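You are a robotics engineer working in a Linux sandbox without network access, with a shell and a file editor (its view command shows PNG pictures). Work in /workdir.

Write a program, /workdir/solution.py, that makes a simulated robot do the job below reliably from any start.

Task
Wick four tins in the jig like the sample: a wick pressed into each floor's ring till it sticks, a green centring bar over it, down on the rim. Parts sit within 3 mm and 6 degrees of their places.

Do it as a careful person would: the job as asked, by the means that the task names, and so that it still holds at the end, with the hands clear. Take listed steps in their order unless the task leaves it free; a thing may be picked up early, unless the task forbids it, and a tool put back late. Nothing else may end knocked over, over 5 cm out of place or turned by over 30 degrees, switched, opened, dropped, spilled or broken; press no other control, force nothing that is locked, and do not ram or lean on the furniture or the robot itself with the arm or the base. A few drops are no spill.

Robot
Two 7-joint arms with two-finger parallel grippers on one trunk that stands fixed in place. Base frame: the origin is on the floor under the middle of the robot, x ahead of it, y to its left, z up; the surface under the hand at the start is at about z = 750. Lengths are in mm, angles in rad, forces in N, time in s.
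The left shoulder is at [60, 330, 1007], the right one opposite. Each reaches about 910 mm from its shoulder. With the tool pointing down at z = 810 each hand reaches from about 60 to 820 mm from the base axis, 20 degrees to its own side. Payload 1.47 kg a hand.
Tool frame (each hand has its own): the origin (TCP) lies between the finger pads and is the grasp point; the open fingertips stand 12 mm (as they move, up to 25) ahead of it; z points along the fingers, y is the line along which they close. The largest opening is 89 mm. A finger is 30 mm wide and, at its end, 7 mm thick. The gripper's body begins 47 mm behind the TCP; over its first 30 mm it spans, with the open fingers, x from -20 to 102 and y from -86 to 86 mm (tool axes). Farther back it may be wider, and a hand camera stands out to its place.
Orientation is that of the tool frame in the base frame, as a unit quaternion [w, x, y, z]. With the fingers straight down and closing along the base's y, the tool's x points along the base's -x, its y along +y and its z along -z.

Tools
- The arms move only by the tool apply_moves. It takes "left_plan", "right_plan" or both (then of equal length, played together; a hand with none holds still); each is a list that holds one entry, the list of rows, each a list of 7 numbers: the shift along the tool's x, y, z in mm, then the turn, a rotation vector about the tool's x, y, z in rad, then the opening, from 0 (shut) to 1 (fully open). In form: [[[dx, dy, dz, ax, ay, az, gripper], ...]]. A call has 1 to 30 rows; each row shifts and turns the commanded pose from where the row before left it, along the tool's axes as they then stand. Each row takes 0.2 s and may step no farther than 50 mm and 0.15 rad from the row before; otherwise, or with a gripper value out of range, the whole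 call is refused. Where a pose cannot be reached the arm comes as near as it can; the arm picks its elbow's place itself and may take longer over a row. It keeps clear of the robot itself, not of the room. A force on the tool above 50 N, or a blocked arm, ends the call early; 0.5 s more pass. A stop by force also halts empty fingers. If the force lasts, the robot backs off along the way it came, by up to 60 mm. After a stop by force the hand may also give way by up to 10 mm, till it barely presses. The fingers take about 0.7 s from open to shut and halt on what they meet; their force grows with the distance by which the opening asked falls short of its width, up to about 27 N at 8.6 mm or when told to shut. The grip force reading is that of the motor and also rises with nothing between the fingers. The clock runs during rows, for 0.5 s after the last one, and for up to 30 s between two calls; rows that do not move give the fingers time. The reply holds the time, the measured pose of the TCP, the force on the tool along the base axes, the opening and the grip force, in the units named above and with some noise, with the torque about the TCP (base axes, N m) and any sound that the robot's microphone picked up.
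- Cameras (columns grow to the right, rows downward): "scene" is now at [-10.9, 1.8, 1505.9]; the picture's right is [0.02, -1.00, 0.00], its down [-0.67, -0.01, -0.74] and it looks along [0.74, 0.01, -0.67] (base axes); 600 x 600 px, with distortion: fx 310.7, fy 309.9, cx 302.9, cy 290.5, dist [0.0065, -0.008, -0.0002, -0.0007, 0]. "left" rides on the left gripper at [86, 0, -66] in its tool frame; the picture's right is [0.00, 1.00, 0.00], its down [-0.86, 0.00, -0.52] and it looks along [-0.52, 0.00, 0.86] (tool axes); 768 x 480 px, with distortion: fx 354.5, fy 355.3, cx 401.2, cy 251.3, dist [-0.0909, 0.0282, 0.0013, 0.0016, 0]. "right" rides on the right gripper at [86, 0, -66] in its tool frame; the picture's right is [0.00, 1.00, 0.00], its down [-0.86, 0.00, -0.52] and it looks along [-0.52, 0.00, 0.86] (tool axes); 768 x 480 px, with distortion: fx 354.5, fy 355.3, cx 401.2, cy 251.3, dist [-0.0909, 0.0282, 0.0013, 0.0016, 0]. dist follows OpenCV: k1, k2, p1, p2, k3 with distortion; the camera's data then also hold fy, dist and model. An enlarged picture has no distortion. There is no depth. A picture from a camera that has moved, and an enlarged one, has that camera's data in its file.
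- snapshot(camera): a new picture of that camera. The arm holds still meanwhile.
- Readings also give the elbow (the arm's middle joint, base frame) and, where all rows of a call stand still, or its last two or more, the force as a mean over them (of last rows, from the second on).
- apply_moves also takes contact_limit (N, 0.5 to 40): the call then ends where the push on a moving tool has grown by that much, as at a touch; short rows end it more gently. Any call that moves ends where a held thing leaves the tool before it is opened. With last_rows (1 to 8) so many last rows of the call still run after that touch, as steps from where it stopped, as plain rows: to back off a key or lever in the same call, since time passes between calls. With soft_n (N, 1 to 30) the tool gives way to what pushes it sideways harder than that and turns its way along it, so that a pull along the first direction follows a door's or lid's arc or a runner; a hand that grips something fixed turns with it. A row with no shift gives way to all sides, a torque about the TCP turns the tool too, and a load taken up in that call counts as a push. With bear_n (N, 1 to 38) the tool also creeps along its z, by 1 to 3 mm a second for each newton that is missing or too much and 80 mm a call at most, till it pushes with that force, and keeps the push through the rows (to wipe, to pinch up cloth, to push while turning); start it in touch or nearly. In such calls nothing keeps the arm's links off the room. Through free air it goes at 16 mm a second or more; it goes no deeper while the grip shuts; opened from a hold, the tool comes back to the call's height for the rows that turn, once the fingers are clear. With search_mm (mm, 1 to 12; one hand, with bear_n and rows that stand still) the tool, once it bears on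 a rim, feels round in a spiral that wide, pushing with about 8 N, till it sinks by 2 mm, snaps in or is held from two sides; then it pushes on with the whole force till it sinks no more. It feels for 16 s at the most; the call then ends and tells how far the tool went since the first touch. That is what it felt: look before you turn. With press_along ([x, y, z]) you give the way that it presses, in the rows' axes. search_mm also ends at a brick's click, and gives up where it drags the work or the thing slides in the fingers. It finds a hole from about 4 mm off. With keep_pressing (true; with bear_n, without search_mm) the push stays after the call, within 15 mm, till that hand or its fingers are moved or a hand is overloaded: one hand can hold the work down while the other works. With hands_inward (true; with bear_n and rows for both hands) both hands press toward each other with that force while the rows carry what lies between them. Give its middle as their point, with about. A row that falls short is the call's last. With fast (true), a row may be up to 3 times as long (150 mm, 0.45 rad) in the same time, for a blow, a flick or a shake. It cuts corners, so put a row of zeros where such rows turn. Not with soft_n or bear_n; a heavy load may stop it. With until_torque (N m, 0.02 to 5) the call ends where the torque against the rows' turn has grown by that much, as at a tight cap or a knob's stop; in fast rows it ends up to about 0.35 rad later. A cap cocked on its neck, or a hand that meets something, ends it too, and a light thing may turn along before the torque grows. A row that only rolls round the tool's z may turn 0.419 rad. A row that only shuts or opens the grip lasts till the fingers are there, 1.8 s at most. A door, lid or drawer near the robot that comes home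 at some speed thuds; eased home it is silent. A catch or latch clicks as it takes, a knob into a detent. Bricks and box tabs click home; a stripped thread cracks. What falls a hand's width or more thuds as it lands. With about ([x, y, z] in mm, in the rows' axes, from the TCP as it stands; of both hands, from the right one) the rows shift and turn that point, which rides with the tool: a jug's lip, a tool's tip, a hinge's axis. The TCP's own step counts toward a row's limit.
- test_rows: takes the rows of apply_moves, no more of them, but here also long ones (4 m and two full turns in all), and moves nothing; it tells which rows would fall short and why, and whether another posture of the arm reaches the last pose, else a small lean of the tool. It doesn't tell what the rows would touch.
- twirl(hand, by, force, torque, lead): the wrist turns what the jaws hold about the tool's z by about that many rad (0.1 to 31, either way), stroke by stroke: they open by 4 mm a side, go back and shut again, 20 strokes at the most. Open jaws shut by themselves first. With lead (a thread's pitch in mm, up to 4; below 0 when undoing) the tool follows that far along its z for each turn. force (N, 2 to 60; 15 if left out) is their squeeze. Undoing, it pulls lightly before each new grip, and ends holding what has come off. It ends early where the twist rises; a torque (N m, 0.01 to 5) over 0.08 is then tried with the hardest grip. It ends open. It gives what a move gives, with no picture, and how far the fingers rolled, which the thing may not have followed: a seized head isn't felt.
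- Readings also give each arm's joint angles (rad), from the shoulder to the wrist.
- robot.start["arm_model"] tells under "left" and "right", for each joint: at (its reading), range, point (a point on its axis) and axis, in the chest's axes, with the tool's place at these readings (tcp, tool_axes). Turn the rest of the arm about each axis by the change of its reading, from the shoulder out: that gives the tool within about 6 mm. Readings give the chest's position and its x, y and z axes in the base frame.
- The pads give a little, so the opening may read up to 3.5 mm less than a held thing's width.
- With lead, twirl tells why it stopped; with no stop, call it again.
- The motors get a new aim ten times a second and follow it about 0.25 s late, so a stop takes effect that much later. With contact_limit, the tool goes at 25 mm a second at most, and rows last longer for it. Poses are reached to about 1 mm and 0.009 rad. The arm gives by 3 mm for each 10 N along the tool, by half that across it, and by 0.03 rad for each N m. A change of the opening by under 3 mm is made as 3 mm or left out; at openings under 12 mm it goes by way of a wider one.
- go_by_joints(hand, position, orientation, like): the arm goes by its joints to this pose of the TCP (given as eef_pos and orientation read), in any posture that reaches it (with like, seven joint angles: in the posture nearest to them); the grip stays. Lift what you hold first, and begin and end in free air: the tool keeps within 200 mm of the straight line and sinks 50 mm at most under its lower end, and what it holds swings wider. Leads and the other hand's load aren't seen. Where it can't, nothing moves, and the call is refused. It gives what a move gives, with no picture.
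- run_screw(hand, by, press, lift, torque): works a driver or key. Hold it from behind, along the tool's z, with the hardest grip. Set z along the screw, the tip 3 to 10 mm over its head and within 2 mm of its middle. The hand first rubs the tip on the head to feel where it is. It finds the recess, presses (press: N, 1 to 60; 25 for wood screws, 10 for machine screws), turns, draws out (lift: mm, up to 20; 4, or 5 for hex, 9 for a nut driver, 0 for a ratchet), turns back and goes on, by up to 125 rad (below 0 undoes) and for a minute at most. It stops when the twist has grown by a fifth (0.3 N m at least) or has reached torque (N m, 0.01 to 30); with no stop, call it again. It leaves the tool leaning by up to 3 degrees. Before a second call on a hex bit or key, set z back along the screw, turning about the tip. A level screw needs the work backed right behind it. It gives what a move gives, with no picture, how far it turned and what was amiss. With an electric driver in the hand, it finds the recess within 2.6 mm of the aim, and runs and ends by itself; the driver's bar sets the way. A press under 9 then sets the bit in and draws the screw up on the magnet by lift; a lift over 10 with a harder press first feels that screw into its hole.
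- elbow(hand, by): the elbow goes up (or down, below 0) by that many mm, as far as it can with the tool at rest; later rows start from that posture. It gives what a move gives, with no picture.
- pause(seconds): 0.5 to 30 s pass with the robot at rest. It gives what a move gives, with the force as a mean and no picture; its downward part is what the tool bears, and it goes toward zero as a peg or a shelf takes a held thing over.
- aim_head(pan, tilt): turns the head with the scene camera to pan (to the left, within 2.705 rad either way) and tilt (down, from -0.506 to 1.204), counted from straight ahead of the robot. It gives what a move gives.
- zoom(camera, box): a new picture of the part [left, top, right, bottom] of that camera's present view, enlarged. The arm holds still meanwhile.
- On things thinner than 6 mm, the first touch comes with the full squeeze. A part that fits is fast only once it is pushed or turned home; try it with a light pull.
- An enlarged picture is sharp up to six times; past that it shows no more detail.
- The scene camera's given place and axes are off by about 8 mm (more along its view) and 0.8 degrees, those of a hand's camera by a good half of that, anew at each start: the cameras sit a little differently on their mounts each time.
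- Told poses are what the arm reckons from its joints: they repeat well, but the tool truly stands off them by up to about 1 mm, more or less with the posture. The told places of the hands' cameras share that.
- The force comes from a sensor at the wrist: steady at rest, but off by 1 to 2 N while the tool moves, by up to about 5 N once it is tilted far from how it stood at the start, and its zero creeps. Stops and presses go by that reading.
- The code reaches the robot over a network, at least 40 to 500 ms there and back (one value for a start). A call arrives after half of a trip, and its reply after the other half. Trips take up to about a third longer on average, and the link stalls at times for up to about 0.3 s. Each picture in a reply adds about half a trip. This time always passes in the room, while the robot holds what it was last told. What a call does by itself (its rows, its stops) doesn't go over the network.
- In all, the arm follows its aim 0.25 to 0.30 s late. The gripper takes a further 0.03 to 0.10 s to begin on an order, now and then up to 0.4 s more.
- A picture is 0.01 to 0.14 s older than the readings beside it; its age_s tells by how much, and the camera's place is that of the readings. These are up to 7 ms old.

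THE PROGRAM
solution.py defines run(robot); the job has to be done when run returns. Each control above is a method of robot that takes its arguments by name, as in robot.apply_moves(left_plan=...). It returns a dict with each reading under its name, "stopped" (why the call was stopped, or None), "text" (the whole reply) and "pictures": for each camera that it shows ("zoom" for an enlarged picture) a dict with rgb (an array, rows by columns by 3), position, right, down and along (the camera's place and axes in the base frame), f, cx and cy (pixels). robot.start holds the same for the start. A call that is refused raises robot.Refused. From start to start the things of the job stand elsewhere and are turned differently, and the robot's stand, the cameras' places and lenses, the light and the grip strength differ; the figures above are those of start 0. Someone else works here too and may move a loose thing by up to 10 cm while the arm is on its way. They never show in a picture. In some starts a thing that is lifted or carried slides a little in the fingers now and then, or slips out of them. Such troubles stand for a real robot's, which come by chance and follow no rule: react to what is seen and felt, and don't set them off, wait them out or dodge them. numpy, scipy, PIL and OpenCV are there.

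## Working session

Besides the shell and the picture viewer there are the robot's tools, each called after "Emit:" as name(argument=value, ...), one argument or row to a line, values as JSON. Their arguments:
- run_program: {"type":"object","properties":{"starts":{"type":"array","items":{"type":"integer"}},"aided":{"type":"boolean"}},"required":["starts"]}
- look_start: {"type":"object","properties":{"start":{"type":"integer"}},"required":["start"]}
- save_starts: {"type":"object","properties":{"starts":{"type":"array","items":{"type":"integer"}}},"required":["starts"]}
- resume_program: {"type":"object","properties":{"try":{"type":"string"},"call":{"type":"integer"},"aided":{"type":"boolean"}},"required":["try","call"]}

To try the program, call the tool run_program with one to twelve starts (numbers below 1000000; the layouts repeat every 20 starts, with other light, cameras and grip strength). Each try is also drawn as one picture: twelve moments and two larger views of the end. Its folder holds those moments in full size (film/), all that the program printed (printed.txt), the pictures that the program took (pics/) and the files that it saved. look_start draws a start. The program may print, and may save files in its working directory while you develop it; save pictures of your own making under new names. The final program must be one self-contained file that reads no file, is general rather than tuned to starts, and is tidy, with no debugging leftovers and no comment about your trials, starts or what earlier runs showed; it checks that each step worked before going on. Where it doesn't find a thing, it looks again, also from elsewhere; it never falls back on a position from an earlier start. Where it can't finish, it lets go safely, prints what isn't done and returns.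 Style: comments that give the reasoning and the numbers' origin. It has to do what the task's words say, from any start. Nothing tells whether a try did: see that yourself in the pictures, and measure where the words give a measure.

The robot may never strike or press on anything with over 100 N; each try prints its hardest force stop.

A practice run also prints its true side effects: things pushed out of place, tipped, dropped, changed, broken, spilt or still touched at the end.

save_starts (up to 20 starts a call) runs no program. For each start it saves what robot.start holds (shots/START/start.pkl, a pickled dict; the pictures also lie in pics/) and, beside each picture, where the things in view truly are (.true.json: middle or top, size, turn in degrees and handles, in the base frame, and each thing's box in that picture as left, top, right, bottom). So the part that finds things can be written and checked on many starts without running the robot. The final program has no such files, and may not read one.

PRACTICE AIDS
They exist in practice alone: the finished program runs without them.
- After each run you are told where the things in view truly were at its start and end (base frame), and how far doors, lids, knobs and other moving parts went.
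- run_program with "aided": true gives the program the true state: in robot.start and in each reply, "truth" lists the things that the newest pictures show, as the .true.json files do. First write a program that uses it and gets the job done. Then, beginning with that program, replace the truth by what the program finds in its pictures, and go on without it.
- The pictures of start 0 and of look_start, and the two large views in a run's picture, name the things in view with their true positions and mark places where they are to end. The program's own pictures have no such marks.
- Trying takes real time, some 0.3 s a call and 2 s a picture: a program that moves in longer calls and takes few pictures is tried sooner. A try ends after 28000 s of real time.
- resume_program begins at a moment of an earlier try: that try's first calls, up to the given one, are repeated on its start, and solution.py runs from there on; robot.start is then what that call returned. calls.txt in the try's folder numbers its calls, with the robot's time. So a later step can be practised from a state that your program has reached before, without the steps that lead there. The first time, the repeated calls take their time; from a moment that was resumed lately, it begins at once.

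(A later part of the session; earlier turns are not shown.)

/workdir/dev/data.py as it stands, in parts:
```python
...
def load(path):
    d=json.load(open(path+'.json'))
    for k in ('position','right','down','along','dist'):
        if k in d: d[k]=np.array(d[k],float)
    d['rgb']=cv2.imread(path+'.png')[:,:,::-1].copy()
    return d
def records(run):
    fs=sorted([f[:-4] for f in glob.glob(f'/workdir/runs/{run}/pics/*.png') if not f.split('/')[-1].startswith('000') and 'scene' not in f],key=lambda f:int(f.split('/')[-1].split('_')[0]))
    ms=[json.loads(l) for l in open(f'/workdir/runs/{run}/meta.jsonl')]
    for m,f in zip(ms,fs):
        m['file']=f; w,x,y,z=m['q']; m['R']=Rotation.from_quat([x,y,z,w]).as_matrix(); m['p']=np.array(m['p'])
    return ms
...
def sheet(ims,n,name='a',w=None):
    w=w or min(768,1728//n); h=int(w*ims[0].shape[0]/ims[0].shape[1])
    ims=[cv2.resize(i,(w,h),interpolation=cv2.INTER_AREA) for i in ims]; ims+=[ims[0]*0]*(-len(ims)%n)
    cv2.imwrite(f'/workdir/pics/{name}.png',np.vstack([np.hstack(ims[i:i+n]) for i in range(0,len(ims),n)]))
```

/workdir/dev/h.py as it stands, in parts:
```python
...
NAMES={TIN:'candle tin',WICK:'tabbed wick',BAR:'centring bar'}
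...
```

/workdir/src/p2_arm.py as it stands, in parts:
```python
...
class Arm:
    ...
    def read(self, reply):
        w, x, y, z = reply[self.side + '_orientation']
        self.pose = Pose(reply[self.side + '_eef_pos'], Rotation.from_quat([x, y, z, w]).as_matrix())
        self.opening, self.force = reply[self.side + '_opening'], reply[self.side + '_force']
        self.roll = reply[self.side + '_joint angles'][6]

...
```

```bash
cd /workdir; cat src/p5_job.py; cat dev/build.sh; cat dev/debug.py
```

```text
# ------------------------------------------------------------------------------------- the job

ROUNDS = 14                                 # of looking and working, before giving up
SCAN_HEIGHT = 290.                          # of the camera: a stick is then three pixels wide
SCAN_SPOTS = [(-60, 370), (-150, 220), (-10, 80), (-130, 0), (-10, -80), (-150, -220), (-20, -330)]
SEAT = {TIN: 0., WICK: TIN_FLOOR, BAR: TIN_HEIGHT - BOSS}       # of each foot over the tin's
ROLLS = (0., 0., .003, -.003, 0., .005, -.005, 0., .002, -.002)


def released(kind):
    return max(kind.width + 8, 16.)


class Pocket:
    def __init__(self, floor):
        self.floor, self.parts = floor, {}

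    def place_of(self, kind):
        """Wick and bar go by the tin, which has a millimetre of play in the pocket."""
        base = self.parts[TIN].pose if TIN in self.parts else self.floor
        return Pose(base.p + SEAT[kind] * UP, self.floor.R)

    def seats(self, part):
        """Whether the part sits in its place here, within the task's 3 mm and 6 degrees."""
        place = self.floor.p + SEAT[part.kind] * UP
        return np.linalg.norm(part.pose.p - place) < 3 and part.pose.tilt < .1


class Job:
    def __init__(self, robot):
        self.left, self.right = Arm(robot, 'left'), Arm(robot, 'right')
        self.arm = self.left                # the one at work
        self.table, self.jig, self.pockets = TABLE, None, []
        self.loose, self.fixtures, self.first_places = [], [], []
        self.held = self.hold = None        # the part in the fingers, and its pose in the tool frame
        self.stuck = set()                  # pockets whose wick has passed the pull

    # ---- getting about

    def blocks(self, *but):
        parts = self.loose + [part for pocket in self.pockets for part in pocket.parts.values()]
        return self.fixtures + [block_round(part) for part in parts if part not in but]

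    def travel(self, goal):
        """Over to the goal: empty above everything, loaded by the lowest way, lest a part fall far."""
        arm = self.arm
        points = hand_points(max(arm.opening, 89 * arm.grip))
        if self.held:
            points = np.concatenate([points, self.hold(hull_points(self.held.kind))])
            step, bulges, floor, blocks = 20., (0, 50, -50, 110, -110), SPARE, self.blocks(self.held)
        else:
            step, bulges, floor, blocks = 40., (0,), 100, []        # placed wicks stand 91 high
        routes = []
        for bulge in bulges:
            poses = arm.path(goal, step, bulge)
            z = np.array([pose.p[2] + lift_needed(pose(points), blocks, self.table + floor) for pose in poses])
            z = np.maximum(ndimage.maximum_filter1d(z, 3), min(arm.aim.p[2], goal.p[2]))    # corners get cut
            z[[0, -1]] = np.maximum(z[[0, -1]], [arm.aim.p[2], goal.p[2]])
            rows = np.arange(len(z))
            z = np.max(z - 25 * np.abs(rows - rows[:, None]), 1)    # no steeper than 25 mm a row
            poses = [Pose(at(pose.p, height), pose.R) for pose, height in zip(poses, z)]
            beyond = sum(not arm.reaches(pose) for pose in poses)
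            routes.append((np.sum(z - z.min() + 30) + 1000 * beyond, poses))
        poses = min(routes, key=lambda route: route[0])[1]
        if poses[0].p[2] > arm.aim.p[2] + 1:
            arm.rise(poses[0].p[2] - arm.aim.p[2])
        arm.play(poses[1:])
        if poses[-1].p[2] > goal.p[2] + 1:
            arm.line(goal, 25.)

    def park(self):
        """Out to the arm's own side, away from the work and from the other arm."""
        self.travel(self.arm.posed(np.array([230., 560. * self.arm.sign, 1080.]), .7))

    def use(self, arm):
        if arm is not self.arm:
            self.park()
            self.arm = arm

    def stance(self, part, pose, hold, jaws, spins, blocks):
        """The easiest hand pose at which the part, held so, lies at `pose`: its cost and the pose."""
        points, best = hand_points(jaws), (np.inf, None)
        near = [block for block in blocks if beside(pose.p[None], block)[0] < 170]
        under = pose(hull_points(part.kind))[:, 2].min()
        for spin in np.arange(spins) * 2 * np.pi / spins:
            tool = pose * Pose(0 * UP, rot(spin * UP)) * hold.inverse()
            sink = max(under + .8 - tool(np.concatenate(finger_boxes(jaws)))[:, 2].min(), 0)
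            tool = tool.moved(sink * UP)        # fingertips stay off what the part lies on
            if sink > 15 or not (self.arm.reaches(tool) and self.arm.reaches(self.hover(tool))):
                continue
            gap = clearance(tool(points), near)
            if gap > .5 and tool(points)[:, 2].min() > self.table + .5:
                cost = (max(10 - gap, 0) + 100 * abs(tool.R[2, 1])
                        + 2 * abs(self.arm.turn_of(tool) - part.kind.turn))
                best = min(best, (cost, tool), key=lambda option: option[0])
        return best

    def hover(self, tool):
        return Pose(at(tool.p, max(self.table + 130, tool.p[2] + 50)), tool.R)

    def stance_at_goal(self, part, goal, hold):
        hosts = [pocket.parts.get(TIN) for pocket in self.pockets if apart(pocket.floor.p, goal.p) < 5]
        hosts += [pocket.parts.get(WICK) for pocket in self.pockets if apart(pocket.floor.p, goal.p) < 5]
        return self.stance(part, goal, hold, released(part.kind), max(part.kind.spins, 4), self.blocks(part, *hosts))

    def choose_grasp(self, part, goal):
        """The hand's pose for taking the part such that it can also be stood at the goal, or None."""
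        kind, options = part.kind, []
        leans = np.arange(0, .56, .05) if part.pose.tilt < .2 else np.arange(-1.15, .56, .05)
        blocks = self.blocks(part, *self.tins_round(part))
        for (rank, pinch), lean in product(enumerate(kind.pinches), leans):
            penalty = 15 * rank + 40 * abs(lean)
            if options and penalty > min(options, key=lambda option: option[0])[0]:
                continue
            R = attitude(0, lean)
            hold = Pose(pinch * UP - R @ (PINCH * UP), R).inverse()
            cost, tool = self.stance(part, part.pose, hold, 89 * kind.jaws, kind.spins, blocks)
            if tool:
                cost += penalty + self.stance_at_goal(part, goal, hold)[0]
                options += [(cost, tool)] if cost < np.inf else []
        return min(options, key=lambda option: option[0])[1] if options else None

    def tins_round(self, part):
        """The tin in whose middle a wick stands, if any: the fingers have room in its mouth."""
        return [pocket.parts.get(TIN) for pocket in self.pockets if part.kind is WICK and pocket.seats(part)]

    # ---- looking

    def scan(self, spots, height=SCAN_HEIGHT):
        """Views straight down on the spots, or from as near to them as the arm gets."""
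        arm, views = self.arm, []
        arm.grip = 0.
        for spot in spots:
            out = heading(arm.azimuth(at(spot, 0)))
            eye = at(arm.shoulder, self.table + height) + max(apart(spot, arm.shoulder), 370) * out
            tcp = eye - arm.posed(eye, np.pi, STRAIGHT_DOWN).R @ CAMERA
            self.travel(arm.nearest(tcp, np.pi, STRAIGHT_DOWN))
            views.append(arm.look())
        return views

    def find_and_calibrate(self):
        for x in (480, 580, 400):
            views = self.scan([(x, y) for y in (400, 140, -120)], 430)
            for jig in find_jig(Plan(views, (250, -400), (900, 650)), TABLE)[:1]:
                close = []
                for turn, height, lean in ((3.14, 150, .4), (4.2, 130, 0), (3.14, 125, 0),
                                           (2.2, 130, 0), (1.4, 180, -.3), (.7, 150, 0)):
                    self.travel(self.left.nearest(at(jig.p, TABLE + height), turn, lean))
                    close.append(self.left.look())
                jig, fix, support = calibrate(close, jig)
                if support > .45:
                    self.jig, self.left.fix, self.table = jig, fix, jig.p[2] - JIG_TOP
                    self.fixtures = [Block(jig, np.full(2, JIG_HALF), 8., jig.p[2])]
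                    floors = [jig * Pose(centre - (JIG_TOP - POCKET_FLOOR) * UP) for centre in pocket_centres()]
                    # Those farthest from the wicks and bars come first, so nothing is carried over them.
                    self.pockets = [Pocket(f) for f in sorted(floors, key=lambda f: -f.p[1] - .3 * f.p[0])]
                    return
        raise Mishap('the jig was not found')

    def take_stock(self):
        """Finds all parts anew, and sorts them into those that sit in their places and the rest."""
        self.use(self.left)
        views = self.scan(self.jig.p[:2] + SCAN_SPOTS)
        parts = self.find_parts(views)
        self.loose = []
        for pocket in self.pockets:
            pocket.parts = {}
        for part in parts:
            homes = [pocket for pocket in self.pockets if pocket.seats(part)]
            if homes:
                homes[0].parts[part.kind] = part
            else:
                self.loose.append(part)
        self.stuck = {pocket for pocket in self.stuck if WICK in pocket.parts}
        self.first_places = self.first_places or [Part(part.kind, part.pose) for part in self.loose]

    def find_parts(self, views):
        return find_parts(views, self.jig)

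    def measure(self, part, where):
        """Looks closely at a part where it is thought to be, and corrects its place."""
        outline = OUTLINES[part.kind]
        reaches = (4., 2., 1.) if self.arm is self.left else (14., 8., 4., 2.5)
        pose, support = fit_flat([self.arm.look(part.points)], outline, part.pose, reaches)
        if support < .3:
            raise Mishap(f'the {part.kind.name} is not {where}')
        part.pose = pose

    def check_hold(self):
        """A part may slide or swivel between the pads, and the pads have some play to the side.
        Sees how it lies there now, and tells whether it has slid."""
        arm, kind, hold = self.arm, self.held.kind, self.hold
        view = arm.look(arm.pose(hold(hull_points(kind))))

        def attempt(slide, swivel, freedom):
            def shifted(x):
                return hold.moved([x[0], x[1], x[2] + slide], (x[3] + swivel) * Y, PINCH * UP)
            x, support = fit([view], OUTLINES[kind], lambda x: arm.pose * shifted(x),
                             [1, 1.5, 3 * freedom, .04 * freedom], (4., 2., 1.))
            return support, shifted(x)

        support, self.hold = attempt(0, 0, .01)
        starts = [(0, 0)] if support > .7 else product((0, 5, 10, 15), (0, .15, -.15, .35, -.35))
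        most, moved = max((attempt(*start, 1) for start in starts), key=lambda option: option[0])
        if max(most, support) < .35:
            raise Mishap(f'the {kind.name} is not seen in the fingers')
        slid = most > support + .1 and np.abs(moved(hull_points(kind)) - hold(hull_points(kind))).max() > 2
        self.hold = moved if slid else self.hold
        return slid

    # ---- taking and putting

    def approach(self, part, tool):
        """Comes down round the part with open fingers, gently, in case something has been moved."""
        arm, relative = self.arm, part.pose.inverse() * tool
        arm.grip = part.kind.jaws
        self.travel(self.hover(tool))
        self.measure(part, 'where it was')
        tool = part.pose * relative
        arm.line(Pose(at(tool.p, arm.aim.p[2] - 15), tool.R))
        if arm.line(tool, 20., contact_limit=5):
            raise Mishap(f'the hand met something on its way to the {part.kind.name}')
        if not self.tins_round(part):           # from here a tin's wall hides the tab
            self.measure(part, 'between the fingers')
        if apart((part.pose * relative).p, arm.pose.p) > 1.5:
            arm.settle(part.pose * relative)

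    def close_on(self, part):
        """Shuts the fingers, and gives the part's pose in the tool frame: they centre and square it."""
        arm = self.arm
        arm.jaws(0.)
        if abs(arm.opening - part.kind.width) > min(4, part.kind.width / 2):
            raise Mishap(f'the fingers missed the {part.kind.name}')
        hold = arm.pose.inverse() * part.pose
        axis, flank = hold.R[:, 2], hold.R[:, 1]
        across = flank * np.sign(flank[1]) if part.kind is BAR else unit(Y - axis[1] * axis)
        hold = hold.moved(0, rotvec(swing_onto(across, Y)), PINCH * UP)
        return hold.moved(-hold.p[1] * Y)

    def pick(self, part, tool):
        self.approach(part, tool)
        self.held, self.hold = part, self.close_on(part)

    def hand_for(self, foot, roll=0.):
        """The hand's pose at which the held part stands upright at `foot`, with no needless turn."""
        now = self.arm.pose * self.hold
        upright = rot(roll * at(self.arm.pose.R[:, 0], 0)) @ swing_onto(now.R[:, 2], UP) @ now.R
        return Pose(foot, upright) * self.hold.inverse()

    def bring(self, goal, above):
        tool = self.stance_at_goal(self.held, goal, self.hold)[1]
        if tool is None:
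            raise Mishap(f'there is no room for the hand with the {self.held.kind.name}')
        self.travel(tool.moved(above * UP))
        self.check_hold()
        self.arm.settle(self.hand_for(goal.p + above * UP))

    def lower(self, height, step, limit=3.):
        """Takes the held part's foot straight down to this height, or till it meets something.
        Gives how far it stayed above."""
        arm = self.arm
        arm.line(arm.aim.moved((height - (arm.aim * self.hold).p[2]) * UP), step, contact_limit=limit)
        return (arm.pose * self.hold).p[2] - height

    def let_go(self):
        """Opens only a little: wider open, the fingertips could catch inside a rim."""
        part, arm = self.held, self.arm
        now = arm.pose * self.hold
        part.pose, self.held = Pose(now.p, swing_onto(now.R[:, 2], UP) @ now.R), None
        arm.jaws(released(part.kind) / 89)

    def seat(self, part, pocket):
        """Rises, and sees that the part has stayed in its place."""
        part.pose = Pose(at(part.pose.p, pocket.place_of(part.kind).p[2]), part.pose.R)
        self.arm.line(self.hover(self.arm.aim), 20.)
        self.measure(part, 'in its place')
        if not pocket.seats(part):
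            raise Mishap(f'the {part.kind.name} is off its place')
        self.loose = [other for other in self.loose if other is not part]
        pocket.parts[part.kind] = part

    def free_spots(self, part):
        """Bare table for a part: between the places where parts first stood, clear of all else."""
        places = [first.pose.p for first in self.first_places]
        plate = [Block(first.pose, np.full(2, 40.), 40., self.table + PLATE_TOP)
                 for first in self.first_places if first.kind is WICK]
        spots = np.array([at(a + s * (b - a), self.table) for a, b in combinations(places, 2)
                          for s in np.linspace(0, 1, 6)]).reshape(-1, 3)
        room = np.min([beside(spots, block) for block in self.blocks(part) + plate], 0)
< truncated 33 characters >art(spot, self.left.shoulder) - 620, 0) for spot in spots])
        cost = np.linalg.norm(spots - part.pose.p, axis=1) + 5 * np.maximum(70 - room, 0) + 10 * beyond
        return [Pose(spots[k], rot(self.arm.azimuth(spots[k]) * UP)) for k in np.argsort(cost)[:20] if room[k] > 42]

    def put_down(self, spot):
        self.bring(spot, SPARE)
        self.lower(spot.p[2] + 4, 5.)
        self.lower(spot.p[2] - 1, 1.)
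        self.let_go()
        self.arm.line(self.hover(self.arm.aim), 20.)

    def shift(self, part):
        """Stands a part that lies askew or too far off on a free spot, with whichever arm can."""
        for arm in (self.left, self.right):
            working, self.arm = self.arm, arm
            plan = next(((spot, tool) for spot in self.free_spots(part)
                         if (tool := self.choose_grasp(part, spot))), None)
            self.arm = working
            if plan:
                self.use(arm)
                self.pick(part, plan[1])
                self.put_down(plan[0])
                part.pose = Pose(at(part.pose.p, self.table), part.pose.R)
                self.use(self.left)
                return
        raise Mishap(f'neither hand gets at a {part.kind.name}')

    def fetch(self, kind, pocket):
        """Takes the nearest loose part of the kind with the left hand."""
        part = min((part for part in self.loose if part.kind is kind),
                   key=lambda part: apart(part.pose.p, self.jig.p) + apart(part.pose.p, self.left.shoulder) / 2)
        for _ in range(2):
            tool = part.pose.tilt < .05 and self.choose_grasp(part, pocket.place_of(kind))
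            if tool:
                self.pick(part, tool)
                return part
            self.shift(part)
        raise Mishap(f'the {kind.name} cannot be taken')

    # ---- the three steps

    def set_tin(self, pocket):
        tin, place = self.fetch(TIN, pocket), pocket.floor
        self.bring(place, JIG_TOP - POCKET_FLOOR + SPARE)
        if self.lower(place.p[2] - .5, 1.5, 8.) > JIG_TOP - POCKET_FLOOR - CHAMFER:
            raise Mishap('the tin does not go into its pocket')
        self.let_go()
        self.seat(tin, pocket)

    def press_in(self, pocket, force, roll=0.):
        """The sticker takes only if it lands flat, so the hand is levelled to 2 mrad on the way."""
        arm, foot = self.arm, pocket.place_of(WICK).p
        arm.settle(self.hand_for(foot + 2 * UP, roll), level=True)
        arm.press(force)
        if (arm.pose * self.hold).p[2] > foot[2] + 3:
            raise Mishap('the wick did not reach the floor of its tin')
        self.let_go()

    def rim_rise(self, tin):
        """Measures the tin from the hand that holds its wick; gives how high it is off its seat."""
        def place(x):
            return tin.pose.moved(x)
        x, support = fit([self.arm.look(tin.points)], tin_outline, place, [2, 2, 4], (4., 2., 1.))
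        if support < .3:
            raise Mishap('the tin is not seen round its wick')
        return x

    def set_wick(self, pocket):
        arm, tin = self.arm, pocket.parts[TIN]
        if WICK not in pocket.parts:
            wick = self.fetch(WICK, pocket)
            self.bring(pocket.place_of(WICK), TIN_HEIGHT - TIN_FLOOR + SPARE)
            self.measure(tin, 'in its pocket')
            self.press_in(pocket, 1.5)
            self.loose.remove(wick)
            pocket.parts[WICK] = wick
        wick = pocket.parts[WICK]
        for roll in ROLLS:
            wick.pose = Pose(at(wick.pose.p, pocket.place_of(WICK).p[2]), wick.pose.R)
            tool = self.choose_grasp(wick, pocket.place_of(WICK))
            if tool is None:
                raise Mishap('there is no room for the hand at a wick')
            if np.linalg.norm(tool.p - arm.pose.p) > 3 or abs(tool.R[2, 2] - arm.pose.R[2, 2]) > .001:
                self.approach(wick, tool)
            self.hold = self.close_on(wick)
            start, before = arm.pose.p, self.rim_rise(tin)
            free = start + at(pocket.floor.p - tin.pose.p - before, 0)      # clear of the pocket's wall
            arm.line(Pose(free + 4.5 * UP, arm.aim.R))
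            lifted = arm.pose.p[2] - start[2]
            if lifted > 2.5 and self.rim_rise(tin)[2] - before[2] > lifted / 2:
                arm.line(Pose(at(arm.aim.p, start[2] + .4), arm.aim.R))
                arm.jaws(released(WICK) / 89)
                wick.pose = wick.pose.moved(at(pocket.floor.p - tin.pose.p, 0))
                self.seat(wick, pocket)
                self.measure(tin, 'in its pocket')
                self.stuck.add(pocket)
                return
            self.held = wick
            arm.rise(12, 4.)
            self.find_tab()
            self.measure(tin, 'in its pocket')
            self.press_in(pocket, 1.5, roll)
        raise Mishap('a wick does not stick')

    def find_tab(self):
        arm = self.arm
        now = arm.pose * self.hold
        pose, support = fit_flat([arm.look(now(hull_points(WICK)))], wick_outline, now, (2.5, 1.5, .8))
        if support > .3:
            self.hold = arm.pose.inverse() * pose

    def set_bar(self, pocket):
        bar, tin, place = self.fetch(BAR, pocket), pocket.parts[TIN], pocket.place_of(BAR)
        place = place.moved(at(pocket.parts[WICK].pose.p - place.p, 0) / 2)     # between stick and rim
        self.bring(place, WICK_LENGTH + TIN_FLOOR - SEAT[BAR] + SPARE)
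        seat = place.p[2]
        if self.lower(seat + 25, 2.5) > 3 or self.lower(seat + 9, 4.) > 3:
            raise Mishap('the bar does not go over its wick')
        view = self.arm.look(tin.points)
        view.hide((self.arm.pose * self.hold)(hull_points(BAR)))
        rim, support = fit_flat([view], tin_outline, tin.pose, (3., 1.5, .8))
        middle = at(rim.p if support > .3 else tin.pose.p, seat + 9)
        for along in (0., 1., -1., 2., -2.):    # the boss has a millimetre of play inside the rim
            self.arm.settle(self.hand_for(middle + along * self.arm.pose.R[:, 0]))
            if self.lower(seat - 1, 1.) < 3.5:
                break
        else:
            raise Mishap('the bar does not go down on the rim')
        self.let_go()
        self.seat(bar, pocket)

    # ---- the whole

    def steps_left(self):
        return [(kind, pocket) for kind in (TIN, WICK, BAR) for pocket in self.pockets
                if kind not in pocket.parts or kind is WICK and pocket not in self.stuck]

    def can_do(self, kind, pocket):
        ready = {TIN: True, WICK: TIN in pocket.parts and BAR not in pocket.parts, BAR: pocket in self.stuck}
        return ready[kind] and (kind in pocket.parts or any(part.kind is kind for part in self.loose))

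    def free_hand(self):
        """After a mishap: puts down what is still held, else just opens, and rises."""
        arm, part = self.arm, self.held
        with suppress(Mishap, StopIteration):
            if part and arm.opening > part.kind.width / 2:
                part.pose = arm.pose * self.hold
                self.put_down(next(spot for spot in self.free_spots(part)
                                   if self.stance_at_goal(part, spot, self.hold)[1]))
        self.held = None
        with suppress(Mishap):
            if arm.grip == 0 and arm.opening > 1:
                arm.jaws(min((arm.opening + 10) / 89, 1.))
            arm.rise(max(self.table + 130 - arm.aim.p[2], 0), 20.)

    def work(self):
        self.arm = self.right
        self.use(self.left)
        steps, idle = {TIN: self.set_tin, WICK: self.set_wick, BAR: self.set_bar}, 0
        for _ in range(ROUNDS):
            try:
                if not self.jig:
                    self.find_and_calibrate()
                self.take_stock()
                idle += 1
                if not self.steps_left() or idle > 3:
                    break
                for kind, pocket in self.steps_left():
                    if self.can_do(kind, pocket):
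                        idle = 0
                        steps[kind](pocket)
            except Mishap as mishap:
                print(f'Looking again, since {mishap}.')
                self.free_hand()

    def report(self):
        left = [f'{kind.name} {self.pockets.index(pocket) + 1}' for kind, pocket in self.steps_left()]
        if not self.jig:
            print('Nothing is done: the jig was not found.')
        elif left:
            print('Not done:', ', '.join(left))
        else:
            print('All four tins are wicked.')


def run(robot):
    job = Job(robot)
    job.work()
    job.report()
#!/bin/bash
# build.sh final | build.sh dev "USE_TRUTH=1;POST=1" [extra]
cd /workdir
cat src/p1_head.py src/p3_view.py src/p4_find.py src/p2_arm.py src/p5_job.py > solution.py
if [ "$1" = dev ]; then echo "USE_TRUTH=0;POST=0;$2" >> solution.py; cat dev/debug.py $3 >> solution.py; fi
python -m py_compile solution.py && wc -l solution.py

# ===== dev layer =====
import json as _json, time as _time, traceback as _tb
_log = open('log.txt', 'w'); _meta = open('meta.jsonl', 'w')
np.set_printoptions(precision=1, suppress=True, linewidth=250)
STATE = dict(t=0, truth=[], tag='', job=None, seen={})
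NAMES = {'tin': 'candle tin', 'wick': 'tabbed wick', 'bar': 'centring bar'}
def LOG(*a): _log.write(' '.join(map(str, a)) + '\n'); _log.flush()
def true_near(kind, p):
    l = [t for t in STATE['truth'] if t['name'] == NAMES[kind.name]]
    return min(l, key=lambda t: np.linalg.norm(np.array(t['centre']) - p)) if l else None
def versus(kind, pose):
    c = pose(UP * {'tin': 21, 'wick': 38, 'bar': 8}[kind.name]); t = true_near(kind, c)
    return f"[{kind.name} {pose.p} tilt {np.degrees(pose.tilt):.1f}" + (f" err {c - t['centre']} truetilt {t['tilt']}]" if t else "]")
class Spy:
    def __init__(s, r): s.r = r; s.start = r.start; s.Refused = r.Refused; s.n = 0
    def __getattr__(s, name):
        def call(**k):
            rep = getattr(s.r, name)(**k); s.n += 1
            STATE['t'] = rep.get('t', STATE['t']); STATE['truth'] = rep.get('truth') or STATE['truth']; STATE['n'] = s.n
            if name == 'apply_moves':
                side = 'left' if 'left_plan' in k else 'right'
                LOG(f"    #{s.n} {side[0]} t={rep['t']} n={len(k[side+'_plan'][0])} at={rep[side+'_eef_pos']} F={rep[side+'_force']} op={rep[side+'_opening']} J={np.round(rep[side+'_joint angles'],1)}",
                    {a: b for a, b in k.items() if a in ('bear_n', 'contact_limit')} or '', (rep['stopped'] or '')[:90], *[l[:200] for l in rep['text'].split('\n') if 'reach' in l or 'sound' in l or 'hear' in l])
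            return rep
        return call
_look = Arm.look
def look(self, points=None):
    v = _look(self, points); q = Rotation.from_matrix(self.pose.R).as_quat()
    job = STATE['job']
    _meta.write(_json.dumps(dict(tag=STATE['tag'], n=STATE['n'], t=STATE['t'], side=self.side, p=self.pose.p.tolist(), q=[q[3], *q[:3]], opening=self.opening, fix=self.fix.tolist(),
                                 jig=job.jig and [*job.jig.p, job.jig.yaw], hold=job.hold and [*job.hold.p, *rotvec(job.hold.R)], truth=STATE['truth'])) + '\n'); _meta.flush()
    LOG(f"    #{STATE['n']} PIC {STATE['tag']}")
    return v
Arm.look = look
_fit = fit
def fit(*a, **k):
    r = _fit(*a, **k); STATE['fit'] = f"x={np.array2string(r[0], precision=2)} sup={r[1]:.2f}"; return r
def _wrap(name, after=None):
    f = getattr(Job, name)
    def g(self, *a, **k):
        STATE['job'] = self; old = STATE['tag']; STATE['tag'] = name + ''.join(' ' + x.kind.name for x in a if isinstance(x, Part)) + ''.join(' ' + x for x in a if isinstance(x, str))
        tag = STATE['tag']; t0 = _time.process_time()
        try: r = f(self, *a, **k)
        except Mishap as m:
            LOG(f"!! {tag}: {m}", STATE.get('fit')); raise
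        finally: STATE['tag'] = old
        LOG(f"{tag} ({_time.process_time() - t0:.1f}s):", after(self, r, *a) if after else '')
        return r
    setattr(Job, name, g)
def _held(j): return versus(j.held.kind, j.arm.pose * j.hold)
_wrap('find_and_calibrate', lambda j, r: f"{j.jig.p} yaw {j.jig.yaw:.3f} fix {j.left.fix[:3]} {j.left.fix[3:]*1e3} {STATE['fit'][-8:]}")
_wrap('take_stock', lambda j, r: '\n  loose ' + '\n        '.join(versus(p.kind, p.pose) for p in j.loose) + '\n  seated ' + '\n         '.join(' '.join(versus(p.kind, p.pose) for p in k.parts.values()) for k in j.pockets))
_wrap('measure', lambda j, r, p, w: versus(p.kind, p.pose) + ' ' + STATE['fit'])
_wrap('check_hold', lambda j, r: _held(j) + ' ' + STATE['fit'])
_wrap('choose_grasp', lambda j, r, p, g: r and f"{r.p} turn {j.arm.turn_of(r):.2f} lean {yaw_and_lean(r.R)[1]:.2f}")
_wrap('rim_rise', lambda j, r, t: f"{STATE['fit']} {versus(TIN, t.pose.moved(r))}")
_wrap('find_tab', lambda j, r: _held(j) + ' ' + STATE['fit'])
_wrap('lower', lambda j, r, f, *a: f"over {r:.1f} {_held(j)} {STATE['fit']}")
def _pressed(j, r, pocket, force, roll=0):
    STATE['presses'] = STATE.get('presses', '') + str(j.pockets.index(pocket) + 1)
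    now = j.arm.pose * j.hold
    return f"F {force} roll {roll} over {now.p - pocket.place_of(WICK).p} tilt {(j.arm.pose.R.T @ at(now.R[:, 2], 0))[:2] * 1e3} " + versus(WICK, now)
_wrap('press_in', _pressed)
_wrap('hand_for', lambda j, r, f, *a: f"{f} {r.p}")
for _n in ('set_tin', 'set_wick', 'set_bar', 'shift', 'free_hand', 'put_down'): _wrap(_n)

def truth_parts(self, views):
    """Stands in for the finders."""
    seen = {}
    for m in [_json.loads(l) for l in open('meta.jsonl')][-len(views):]:
        for t in m['truth']: seen[t['name'], tuple(t.get('centre', ()))] = t
    out = []; off = self.jig.p - 11 * UP - [c for n, c in seen if n == 'wicking jig'][0]
    for kind, h in ((TIN, 21), (WICK, 38), (BAR, 8)):
        for (n, c), t in seen.items():
            if n == NAMES[kind.name] and t['tilt'] < 3:
                out.append(Part(kind, Pose(np.array(c) - h * UP + off, rot(np.radians(t['yaw']) * UP))))
    return out

def post_mortem(job):
    """Pulls at each wick above its bar: does the tin come up?"""
    res = ''
    for pocket in job.pockets:
        if BAR not in pocket.parts or WICK not in pocket.parts: res += '?'; continue
        w, b, arm = pocket.parts[WICK], pocket.parts[BAR], job.left
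        tool = arm.posed(at(w.pose.p, job.table + 15 + 58 + 25), 1.9); arm.grip = .2
        job.travel(tool.moved(15 * UP)); STATE['tag'] = 'pm'; arm.settle(tool); arm.jaws(0.)
        z0 = job.rim_rise(pocket.parts[TIN])[2]; arm.rise(4, 2.); z1 = job.rim_rise(pocket.parts[TIN])[2]
        res += 'S' if z1 - z0 > 2 else '-'
        arm.rise(-3.5, 1.); arm.jaws(.2); arm.rise(30)
    return res

def run(robot):
    job = Job(Spy(robot)); STATE['job'] = job
    if USE_TRUTH: Job.find_parts = truth_parts
    try:
        job.work(); job.report()
        print('presses', STATE.get('presses'), 't', STATE['t'], 'cpu', round(_time.process_time()))
        if POST: print('bonds', post_mortem(job))
    except Exception:
        print(_tb.format_exc()[-900:]); LOG(_tb.format_exc())
```

```bash
cd /workdir; cat dev/h.py dev/data.py dev/x2.py dev/track.py dev/t6.py; ls runs | tail -40; ls shots | head -50
```

```text
import os; os.chdir('/tmp')
for f in ('p1_head','p3_view','p4_find'): exec(open(f'/workdir/src/{f}.py').read())
exec(open('/workdir/dev/data.py').read())
import time,pickle
np.set_printoptions(precision=2,suppress=True,linewidth=200)
def V(m,fix=np.zeros(6)): return View(load(m['file']),Pose(m['p'],m['R']),m['opening'],fix)
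def shot(s):
    d=pickle.load(open(f'/workdir/shots/{s}/start.pkl','rb')); vs=[]; th={}
    for side in('left','right'):
        w,x,y,z=d[side+'_orientation']
        vs.append(View(d['pictures'][side],Pose(d[side+'_eef_pos'],Rotation.from_quat([x,y,z,w]).as_matrix()),88.8,np.zeros(6)))
    for f in glob.glob(f'/workdir/shots/{s}/pics/*.true.json'):
        for t in json.load(open(f))['things']: th[(t['name'],tuple(t.get('centre',())))]=t
    return vs,list(th.values())
NAMES={TIN:'candle tin',WICK:'tabbed wick',BAR:'centring bar'}
def W(m): return V(m,np.array(m['fix']))
def tpose(m,kind,p=None):
    t=near(m,NAMES[kind],m['p'] if p is None else p); j=[x for x in m['truth'] if x['name']=='wicking jig']
    off=np.array(m['jig'][:3])-j[0]['centre']-11*UP if j and m.get('jig') else np.array([0,0,m['jig'][2]-772])
    return Pose(np.array(t['centre'])-{TIN:21,WICK:38,BAR:8}[kind]*UP+off,rot(UP*np.radians(t['yaw'])))
def show(view,outline,pose,reach=1.,k=1):
    im=np.ascontiguousarray(view.told['rgb'][:,:,::-1]).copy()
    e=outline(pose.inverse()(view.origin)); uv,_,w,seen=find_edges(view,pose,e,reach)
    for u in view.project(pose(e.points)): cv2.circle(im,tuple(np.clip(u,-1e4,1e4).round().astype(int)),1,(0,255,0),-1)
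    for u,x in zip(uv,w):
        if x>.2: cv2.circle(im,tuple(u.round().astype(int)),2,(255,0,255),-1)
    return im
import json,glob,sys,numpy as np,cv2
from scipy.spatial.transform import Rotation
def load(path):
    d=json.load(open(path+'.json'))
    for k in ('position','right','down','along','dist'):
        if k in d: d[k]=np.array(d[k],float)
    d['rgb']=cv2.imread(path+'.png')[:,:,::-1].copy()
    return d
def records(run):
    fs=sorted([f[:-4] for f in glob.glob(f'/workdir/runs/{run}/pics/*.png') if not f.split('/')[-1].startswith('000') and 'scene' not in f],key=lambda f:int(f.split('/')[-1].split('_')[0]))
    ms=[json.loads(l) for l in open(f'/workdir/runs/{run}/meta.jsonl')]
    for m,f in zip(ms,fs):
        m['file']=f; w,x,y,z=m['q']; m['R']=Rotation.from_quat([x,y,z,w]).as_matrix(); m['p']=np.array(m['p'])
    return ms
def near(m,name,p):
    l=[t for t in m['truth'] if t['name']==name]
    return min(l,key=lambda t:np.hypot(t['centre'][0]-p[0],t['centre'][1]-p[1])) if l else None
def draw(view,outline=None,found=None,k=1):
    im=np.ascontiguousarray(view.rgb[:,:,::-1]).copy()
    if k!=1: im=cv2.resize(im,None,fx=k,fy=k,interpolation=cv2.INTER_CUBIC)
    cs,_=cv2.findContours(cv2.resize(1-view.clear,None,fx=k,fy=k,interpolation=0),cv2.RETR_LIST,cv2.CHAIN_APPROX_NONE); cv2.drawContours(im,cs,-1,(255,128,0),1)
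    if outline is not None:
        for u in view.project(outline[0]): cv2.circle(im,tuple(np.clip((u+.5)*k-.5,-1e4,1e4).round().astype(int)),1,(0,255,0),-1)
    if found is not None:
        for u,w in zip(found[0],found[2]):
            if w>.2: cv2.circle(im,tuple(((u+.5)*k-.5).round().astype(int)),1,(255,0,255),-1)
    return im
def sheet(ims,n,name='a',w=None):
    w=w or min(768,1728//n); h=int(w*ims[0].shape[0]/ims[0].shape[1])
    ims=[cv2.resize(i,(w,h),interpolation=cv2.INTER_AREA) for i in ims]; ims+=[ims[0]*0]*(-len(ims)%n)
    cv2.imwrite(f'/workdir/pics/{name}.png',np.vstack([np.hstack(ims[i:i+n]) for i in range(0,len(ims),n)]))

# ---- experiment: several ways of pressing and testing, each judged by tilting the tin
def tilt_test(job, pocket):
    tin, arm = pocket.parts[TIN], job.left
    wick = pocket.parts.pop(WICK)
    tool = job.choose_grasp(tin, pocket.floor)
    job.pick(tin, tool)
    arm.rise(90, 25.); up = arm.aim
    arm.play([up.moved(0, a * up.R[:, 1]) for a in np.linspace(.14, .7, 5)])
    arm.look(); t, w = true_near(TIN, arm.pose.p), true_near(WICK, arm.pose.p)
    arm.line(up); arm.settle(job.hand_for(pocket.floor.p + 16 * UP)); job.lower(pocket.floor.p[2] - .5, 2.5, 8.); job.let_go(); job.seat(tin, pocket)
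    wick.pose = pocket.place_of(WICK)
    pocket.parts[WICK] = wick
    return abs(t['tilt'] - w['tilt']) < 3

def lift_test(job, pocket, by=2.8):
    arm, tin = job.left, pocket.parts[TIN]
    before = job.rim_rise(tin); start = arm.pose.p
    arm.line(Pose(start + by * UP, arm.aim.R))
    return '+' if job.rim_rise(tin)[2] - before[2] > (arm.pose.p[2] - start[2]) / 2 else '-', start

def trial(job, pocket, how, wick):
    arm, tin = job.left, pocket.parts[TIN]
    job.measure(tin, 'in its pocket'); foot = pocket.place_of(WICK).p; note = how
    arm.settle(job.hand_for(foot + (1.2 if how == 'N' else 2) * UP), level=True)
    if how != 'N': arm.press(1.5)
    if how in 'BC':
        r, start = lift_test(job, pocket); note += r
        if how == 'B': arm.line(Pose(at(arm.aim.p, start[2] + .2), arm.aim.R))
        else: arm.press(1.5)
    job.let_go()
    if how == 'R':
        job.close_on(wick); r, start = lift_test(job, pocket, 3.5); note += r
        arm.line(Pose(at(arm.aim.p, start[2] + .4), arm.aim.R)); arm.jaws(.18)
    job.seat(wick, pocket)
    if how == 'D':
        job.measure(tin, 'in its pocket')
        retry(job, lambda: job.set_bar(pocket)); bar = pocket.parts.pop(BAR); job.loose.append(bar)
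        tool = job.choose_grasp(bar, pocket.place_of(BAR)) if 0 else Pose(at(arm.aim.p, pocket.place_of(BAR).p[2] + 34), arm.aim.R)
        arm.line(tool, 20.); arm.settle(tool); job.held, job.hold = bar, job.close_on(bar); arm.rise(55, 5.)
        first = min((f for f in job.first_places if f.kind is BAR and all(apart(f.pose.p, b.pose.p) > 20 for b in job.loose if b is not bar)), key=lambda f: apart(f.pose.p, job.jig.p))
        job.put_down(first.pose)
    return note

def retry(job, f):
    try: return f()
    except Mishap: job.free_hand(); job.take_stock(); return f()

def run(robot):
    spy = Spy(robot); job = Job(spy); STATE['job'] = job; Job.find_parts = truth_parts
    try:
        job.arm = job.right; job.use(job.left); job.find_and_calibrate(); job.take_stock(); arm = job.left
        for pocket in job.pockets: retry(job, lambda: job.set_tin(pocket))
    except Exception:
        print(_tb.format_exc()[-500:]); return
    for pocket, plan in zip(job.pockets, PLANS):
        notes = []
        try:
            wick = retry(job, lambda: job.fetch(WICK, pocket)); job.bring(pocket.place_of(WICK), TIN_HEIGHT - TIN_FLOOR + SPARE)
            for k, how in enumerate(plan):
                note = trial(job, pocket, how, wick)
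                ok = tilt_test(job, pocket); notes.append(note + (':S' if ok else ':x'))
                if not ok or k == len(plan) - 1: break
                job.pick(wick, job.choose_grasp(wick, pocket.place_of(WICK))); a = arm.aim
                arm.play([a.moved(2 * a.R[:, 1]), a.moved(3 * a.R[:, 1] + UP), a.moved(2 * UP), a.moved(14 * UP)])
                notes[-1] += '!' if job.rim_rise(pocket.parts[TIN])[2] > 3 else ''
                job.find_tab()
        except Exception as e:
            notes.append(str(e)[:60]); LOG(_tb.format_exc()); job.free_hand()
        print(' '.join(notes))
import json,sys
# track.py run name : prints whenever the set of places of things with that name changes
ms=[json.loads(l) for l in open(f'/workdir/runs/{sys.argv[1]}/meta.jsonl')]
lo,hi=(int(sys.argv[3]),int(sys.argv[4])) if len(sys.argv)>3 else (0,9999)
seen=[]
for m in ms:
    new=[(tuple(int(c) for c in t['centre']),int(t['yaw']),t['tilt']) for t in m['truth'] if sys.argv[2] in t['name'] and 'centre' in t]
    out=[n for n in new if n not in seen]; seen+=out
    if out and lo<=m['n']<=hi: print(m['n'],m['tag'][:22],[round(v) for v in m['p']],out)
exec(open('/workdir/dev/h.py').read())
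def check(view,T,hold,kind):
    def attempt(slide, swivel, freedom):
        def shifted(x): return hold.moved([x[0], x[1], x[2] + slide], (x[3] + swivel) * Y, PINCH * UP)
        x, support = fit([view], OUTLINES[kind], lambda x: T * shifted(x), [1, 1.5, 3 * freedom, .04 * freedom], (4., 2., 1.))
        return support, x+[0,0,slide,swivel]
    s,x=attempt(0,0,.01)
    starts = [(0, 0)] if s > .7 else product((0, 5, 10, 15), (0, .15, -.15, .35, -.35))
    m,y=max((attempt(*st,1) for st in starts),key=lambda o:o[0])
    return f"{s:.1f}>{m:.1f}" + (f"{np.round(y*[1,1,1,57],0).astype(int)}" if m>s+.1 else '')
for run in ('034_start19','036_start19','034_start9','034_start2','033_start4','033_start10','033_start9'):
    out=[]
    for m in records(run):
        if m['tag'].startswith('check_hold') and m['side']=='left':
            kind=TIN if m['opening']>50 else WICK if m['opening']<4 else BAR
            h=np.array(m['hold']); out.append(kind.name[0]+check(W(m),Pose(m['p'],m['R']),Pose(h[:3],rot(h[3:])),kind))
    print(run,' '.join(out))
009_start19
010_start19
011_start19
012_start19
013_start19
014_start19
015_start39
015_start59
016_start10
016_start59
017_start59
018_start59
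019_start59
020_start59
021_start59
022_start59
023_start59
024_start59
025_start59
026_start59
027_start59
028_start19
029_start19
030_start19
031_start19
032_start10
032_start19
032_start2
033_start10
033_start4
033_start9
034_start19
034_start2
034_start9
035_start19
036_start19
037_start19
037_start4
037_start59
038_start4
0
1
10
11
12
13
14
15
16
17
18
19
2
3
4
5
6
7
8
9
```

View /workdir/start0/pics/000_scene.png

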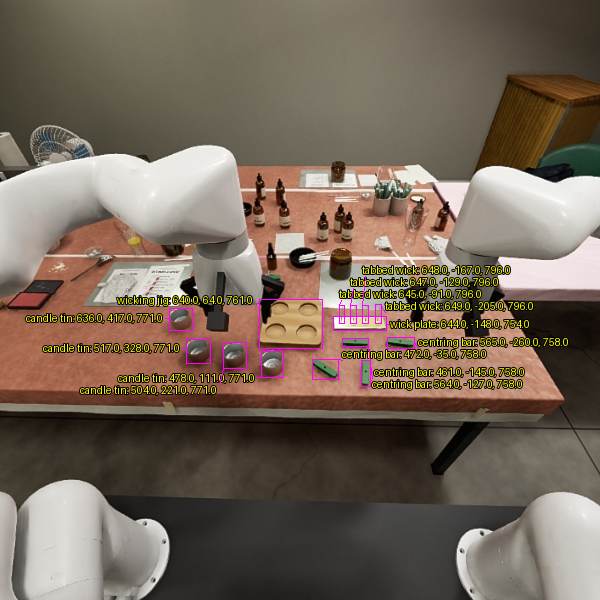

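```bash
cd /workdir; cat > dev/scans.py <<'EOF'
exec(open('/workdir/dev/h.py').read())
def scans(run):
    ms=records(run); out=[]; cur=[]
    for m in ms:
        if m['tag'].startswith('take_stock'):
            cur.append(m)
            if len(cur)==7: out.append(cur); cur=[]
        else: cur=[]
    return out
def truths(sc):
    seen={}
    for m in sc:
        for t in m['truth']:
            if 'centre' in t: seen[t['name'],tuple(t['centre'])]=t
    return list(seen.values())
RUNS=[r.split('/')[-2] for r in sorted(glob.glob('/workdir/runs/*/meta.jsonl')) if int(r.split('/')[-2][:3])>=29]
EOF
cat > /tmp/a.py <<'EOF'
exec(open('/workdir/dev/scans.py').read())
for r in RUNS:
    try: S=scans(r)
    except Exception as e: print(r,e); continue
    for k,sc in enumerate(S):
        T=truths(sc)
        odd=[(t['name'][-4:],t['centre'],t['tilt']) for t in T if t['name'] in NAMES.values() and t['tilt']>3]
        print(r,k,[sum(t['name']==n for t in T) for n in NAMES.values()],[sum(t['name']==n and t['centre'][2]>z for t in T) for n,z in zip(NAMES.values(),(775,800,770))],odd)
sc=scans('032_start10')[-1]
sheet([load(m['file'])['rgb'][:,:,::-1] for m in sc[1:]],2)
EOF
python /tmp/a.py
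```

```text
029_start19 0 [4, 4, 4] [0, 0, 0] []
029_start19 1 [4, 4, 4] [4, 1, 0] []
029_start19 2 [4, 4, 4] [4, 1, 0] []
029_start19 3 [4, 4, 4] [4, 1, 0] []
029_start19 4 [4, 4, 4] [4, 1, 0] []
029_start19 5 [4, 4, 4] [4, 1, 0] []
029_start19 6 [4, 4, 4] [4, 1, 0] []
029_start19 7 [4, 4, 4] [4, 1, 0] []
029_start19 8 [4, 4, 4] [4, 1, 0] []
029_start19 9 [4, 4, 4] [4, 1, 0] []
029_start19 10 [4, 4, 4] [4, 1, 0] []
029_start19 11 [4, 4, 4] [4, 1, 0] []
029_start19 12 [4, 4, 4] [4, 1, 0] []
029_start19 13 [4, 4, 4] [4, 1, 0] []
032_start10 0 [4, 4, 4] [0, 0, 0] []
032_start10 1 [4, 4, 4] [3, 0, 0] []
032_start10 2 [4, 4, 4] [4, 3, 0] [('wick', [635.0, 131.0, 799.0], 40)]
032_start10 3 [4, 4, 4] [4, 3, 2] [('wick', [628.0, 128.0, 794.0], 53)]
032_start19 0 [4, 4, 4] [0, 0, 0] []
032_start19 1 [4, 4, 4] [4, 4, 1] []
032_start19 2 [4, 4, 4] [4, 4, 2] []
032_start19 3 [4, 4, 4] [4, 4, 1] []
032_start19 4 [4, 4, 4] [4, 4, 2] []
032_start19 5 [4, 4, 4] [4, 4, 2] []
032_start19 6 [4, 4, 4] [4, 4, 4] []
032_start2 0 [4, 4, 4] [0, 0, 0] []
032_start2 1 [4, 4, 4] [4, 3, 0] [('wick', [540.0, 166.0, 799.0], 40)]
032_start2 2 [4, 4, 4] [4, 3, 0] [('wick', [540.0, 166.0, 799.0], 40)]
032_start2 3 [4, 4, 4] [4, 3, 3] [('wick', [540.0, 166.0, 799.0], 40)]
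032_start2 4 [4, 4, 4] [4, 3, 3] [('wick', [540.0, 166.0, 799.0], 40)]
032_start2 5 [4, 4, 4] [4, 3, 3] [('wick', [540.0, 166.0, 799.0], 40)]
032_start2 6 [4, 4, 4] [4, 3, 3] [('wick', [540.0, 166.0, 799.0], 40)]
033_start10 0 [4, 4, 4] [0, 0, 0] []
033_start10 1 [4, 4, 4] [4, 4, 3] []
033_start10 2 [4, 4, 4] [4, 4, 3] []
033_start10 3 [4, 4, 4] [4, 4, 3] []
033_start10 4 [4, 4, 4] [4, 4, 3] []
033_start10 5 [4, 4, 4] [4, 4, 3] []
033_start10 6 [4, 4, 4] [4, 4, 3] []
033_start10 7 [4, 4, 4] [4, 4, 3] []
033_start10 8 [4, 4, 4] [4, 4, 3] []
033_start10 9 [4, 4, 4] [4, 4, 3] []
033_start10 10 [4, 4, 4] [4, 4, 3] []
033_start10 11 [4, 4, 4] [4, 4, 3] []
033_start10 12 [4, 4, 4] [4, 4, 3] []
033_start10 13 [4, 4, 4] [4, 4, 3] []
033_start4 0 [4, 4, 4] [0, 0, 0] []
033_start4 1 [4, 4, 4] [2, 0, 0] [(' tin', [418.0, 287.0, 788.0], 10)]
033_start4 2 [4, 4, 4] [4, 3, 0] []
033_start4 3 [4, 4, 4] [3, 3, 0] []
033_start4 4 [4, 4, 4] [3, 3, 0] []
033_start4 5 [4, 4, 4] [3, 3, 0] []
033_start4 6 [4, 4, 4] [3, 3, 0] []
033_start4 7 [4, 4, 4] [3, 3, 0] []
033_start4 8 [4, 4, 4] [3, 3, 0] []
033_start4 9 [4, 4, 4] [3, 3, 0] []
033_start4 10 [4, 4, 4] [3, 3, 0] []
033_start4 11 [4, 4, 4] [3, 3, 0] []
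033_start4 12 [4, 4, 4] [3, 3, 0] []
033_start4 13 [4, 4, 4] [3, 3, 0] []
033_start9 0 [4, 4, 4] [0, 0, 0] []
033_start9 1 [4, 4, 4] [4, 4, 1] []
033_start9 2 [4, 4, 4] [4, 4, 3] []
033_start9 3 [4, 4, 4] [4, 4, 4] []
034_start19 0 [4, 4, 4] [0, 0, 0] []
034_start2 0 [4, 4, 4] [0, 0, 0] []
034_start9 0 [4, 4, 4] [0, 0, 0] []
035_start19 0 [4, 4, 4] [0, 0, 0] []
036_start19 0 [4, 4, 4] [0, 0, 0] []
037_start19 0 [4, 4, 4] [0, 0, 0] []
037_start19 1 [4, 4, 4] [0, 0, 0] []
037_start19 2 [4, 4, 4] [0, 1, 0] []
037_start19 3 [4, 4, 4] [0, 1, 0] []
037_start19 4 [4, 4, 4] [0, 1, 0] []
037_start19 5 [4, 4, 4] [0, 1, 0] [(' bar', [393.0, -56.0, 759.0], 90)]
037_start19 6 [4, 4, 4] [0, 1, 0] [(' bar', [393.0, -56.0, 759.0], 90)]
037_start4 0 [4, 4, 4] [0, 0, 0] []
037_start4 1 [4, 4, 4] [0, 0, 0] []
037_start4 2 [4, 4, 4] [0, 0, 0] []
037_start59 0 [4, 4, 4] [0, 0, 0] []
037_start59 1 [4, 4, 4] [0, 0, 0] []
037_start59 2 [4, 4, 4] [0, 0, 0] []
037_start59 3 [4, 4, 4] [0, 0, 0] []
037_start59 4 [4, 4, 4] [0, 0, 0] []
038_start4 0 [4, 4, 4] [0, 0, 0] []
```

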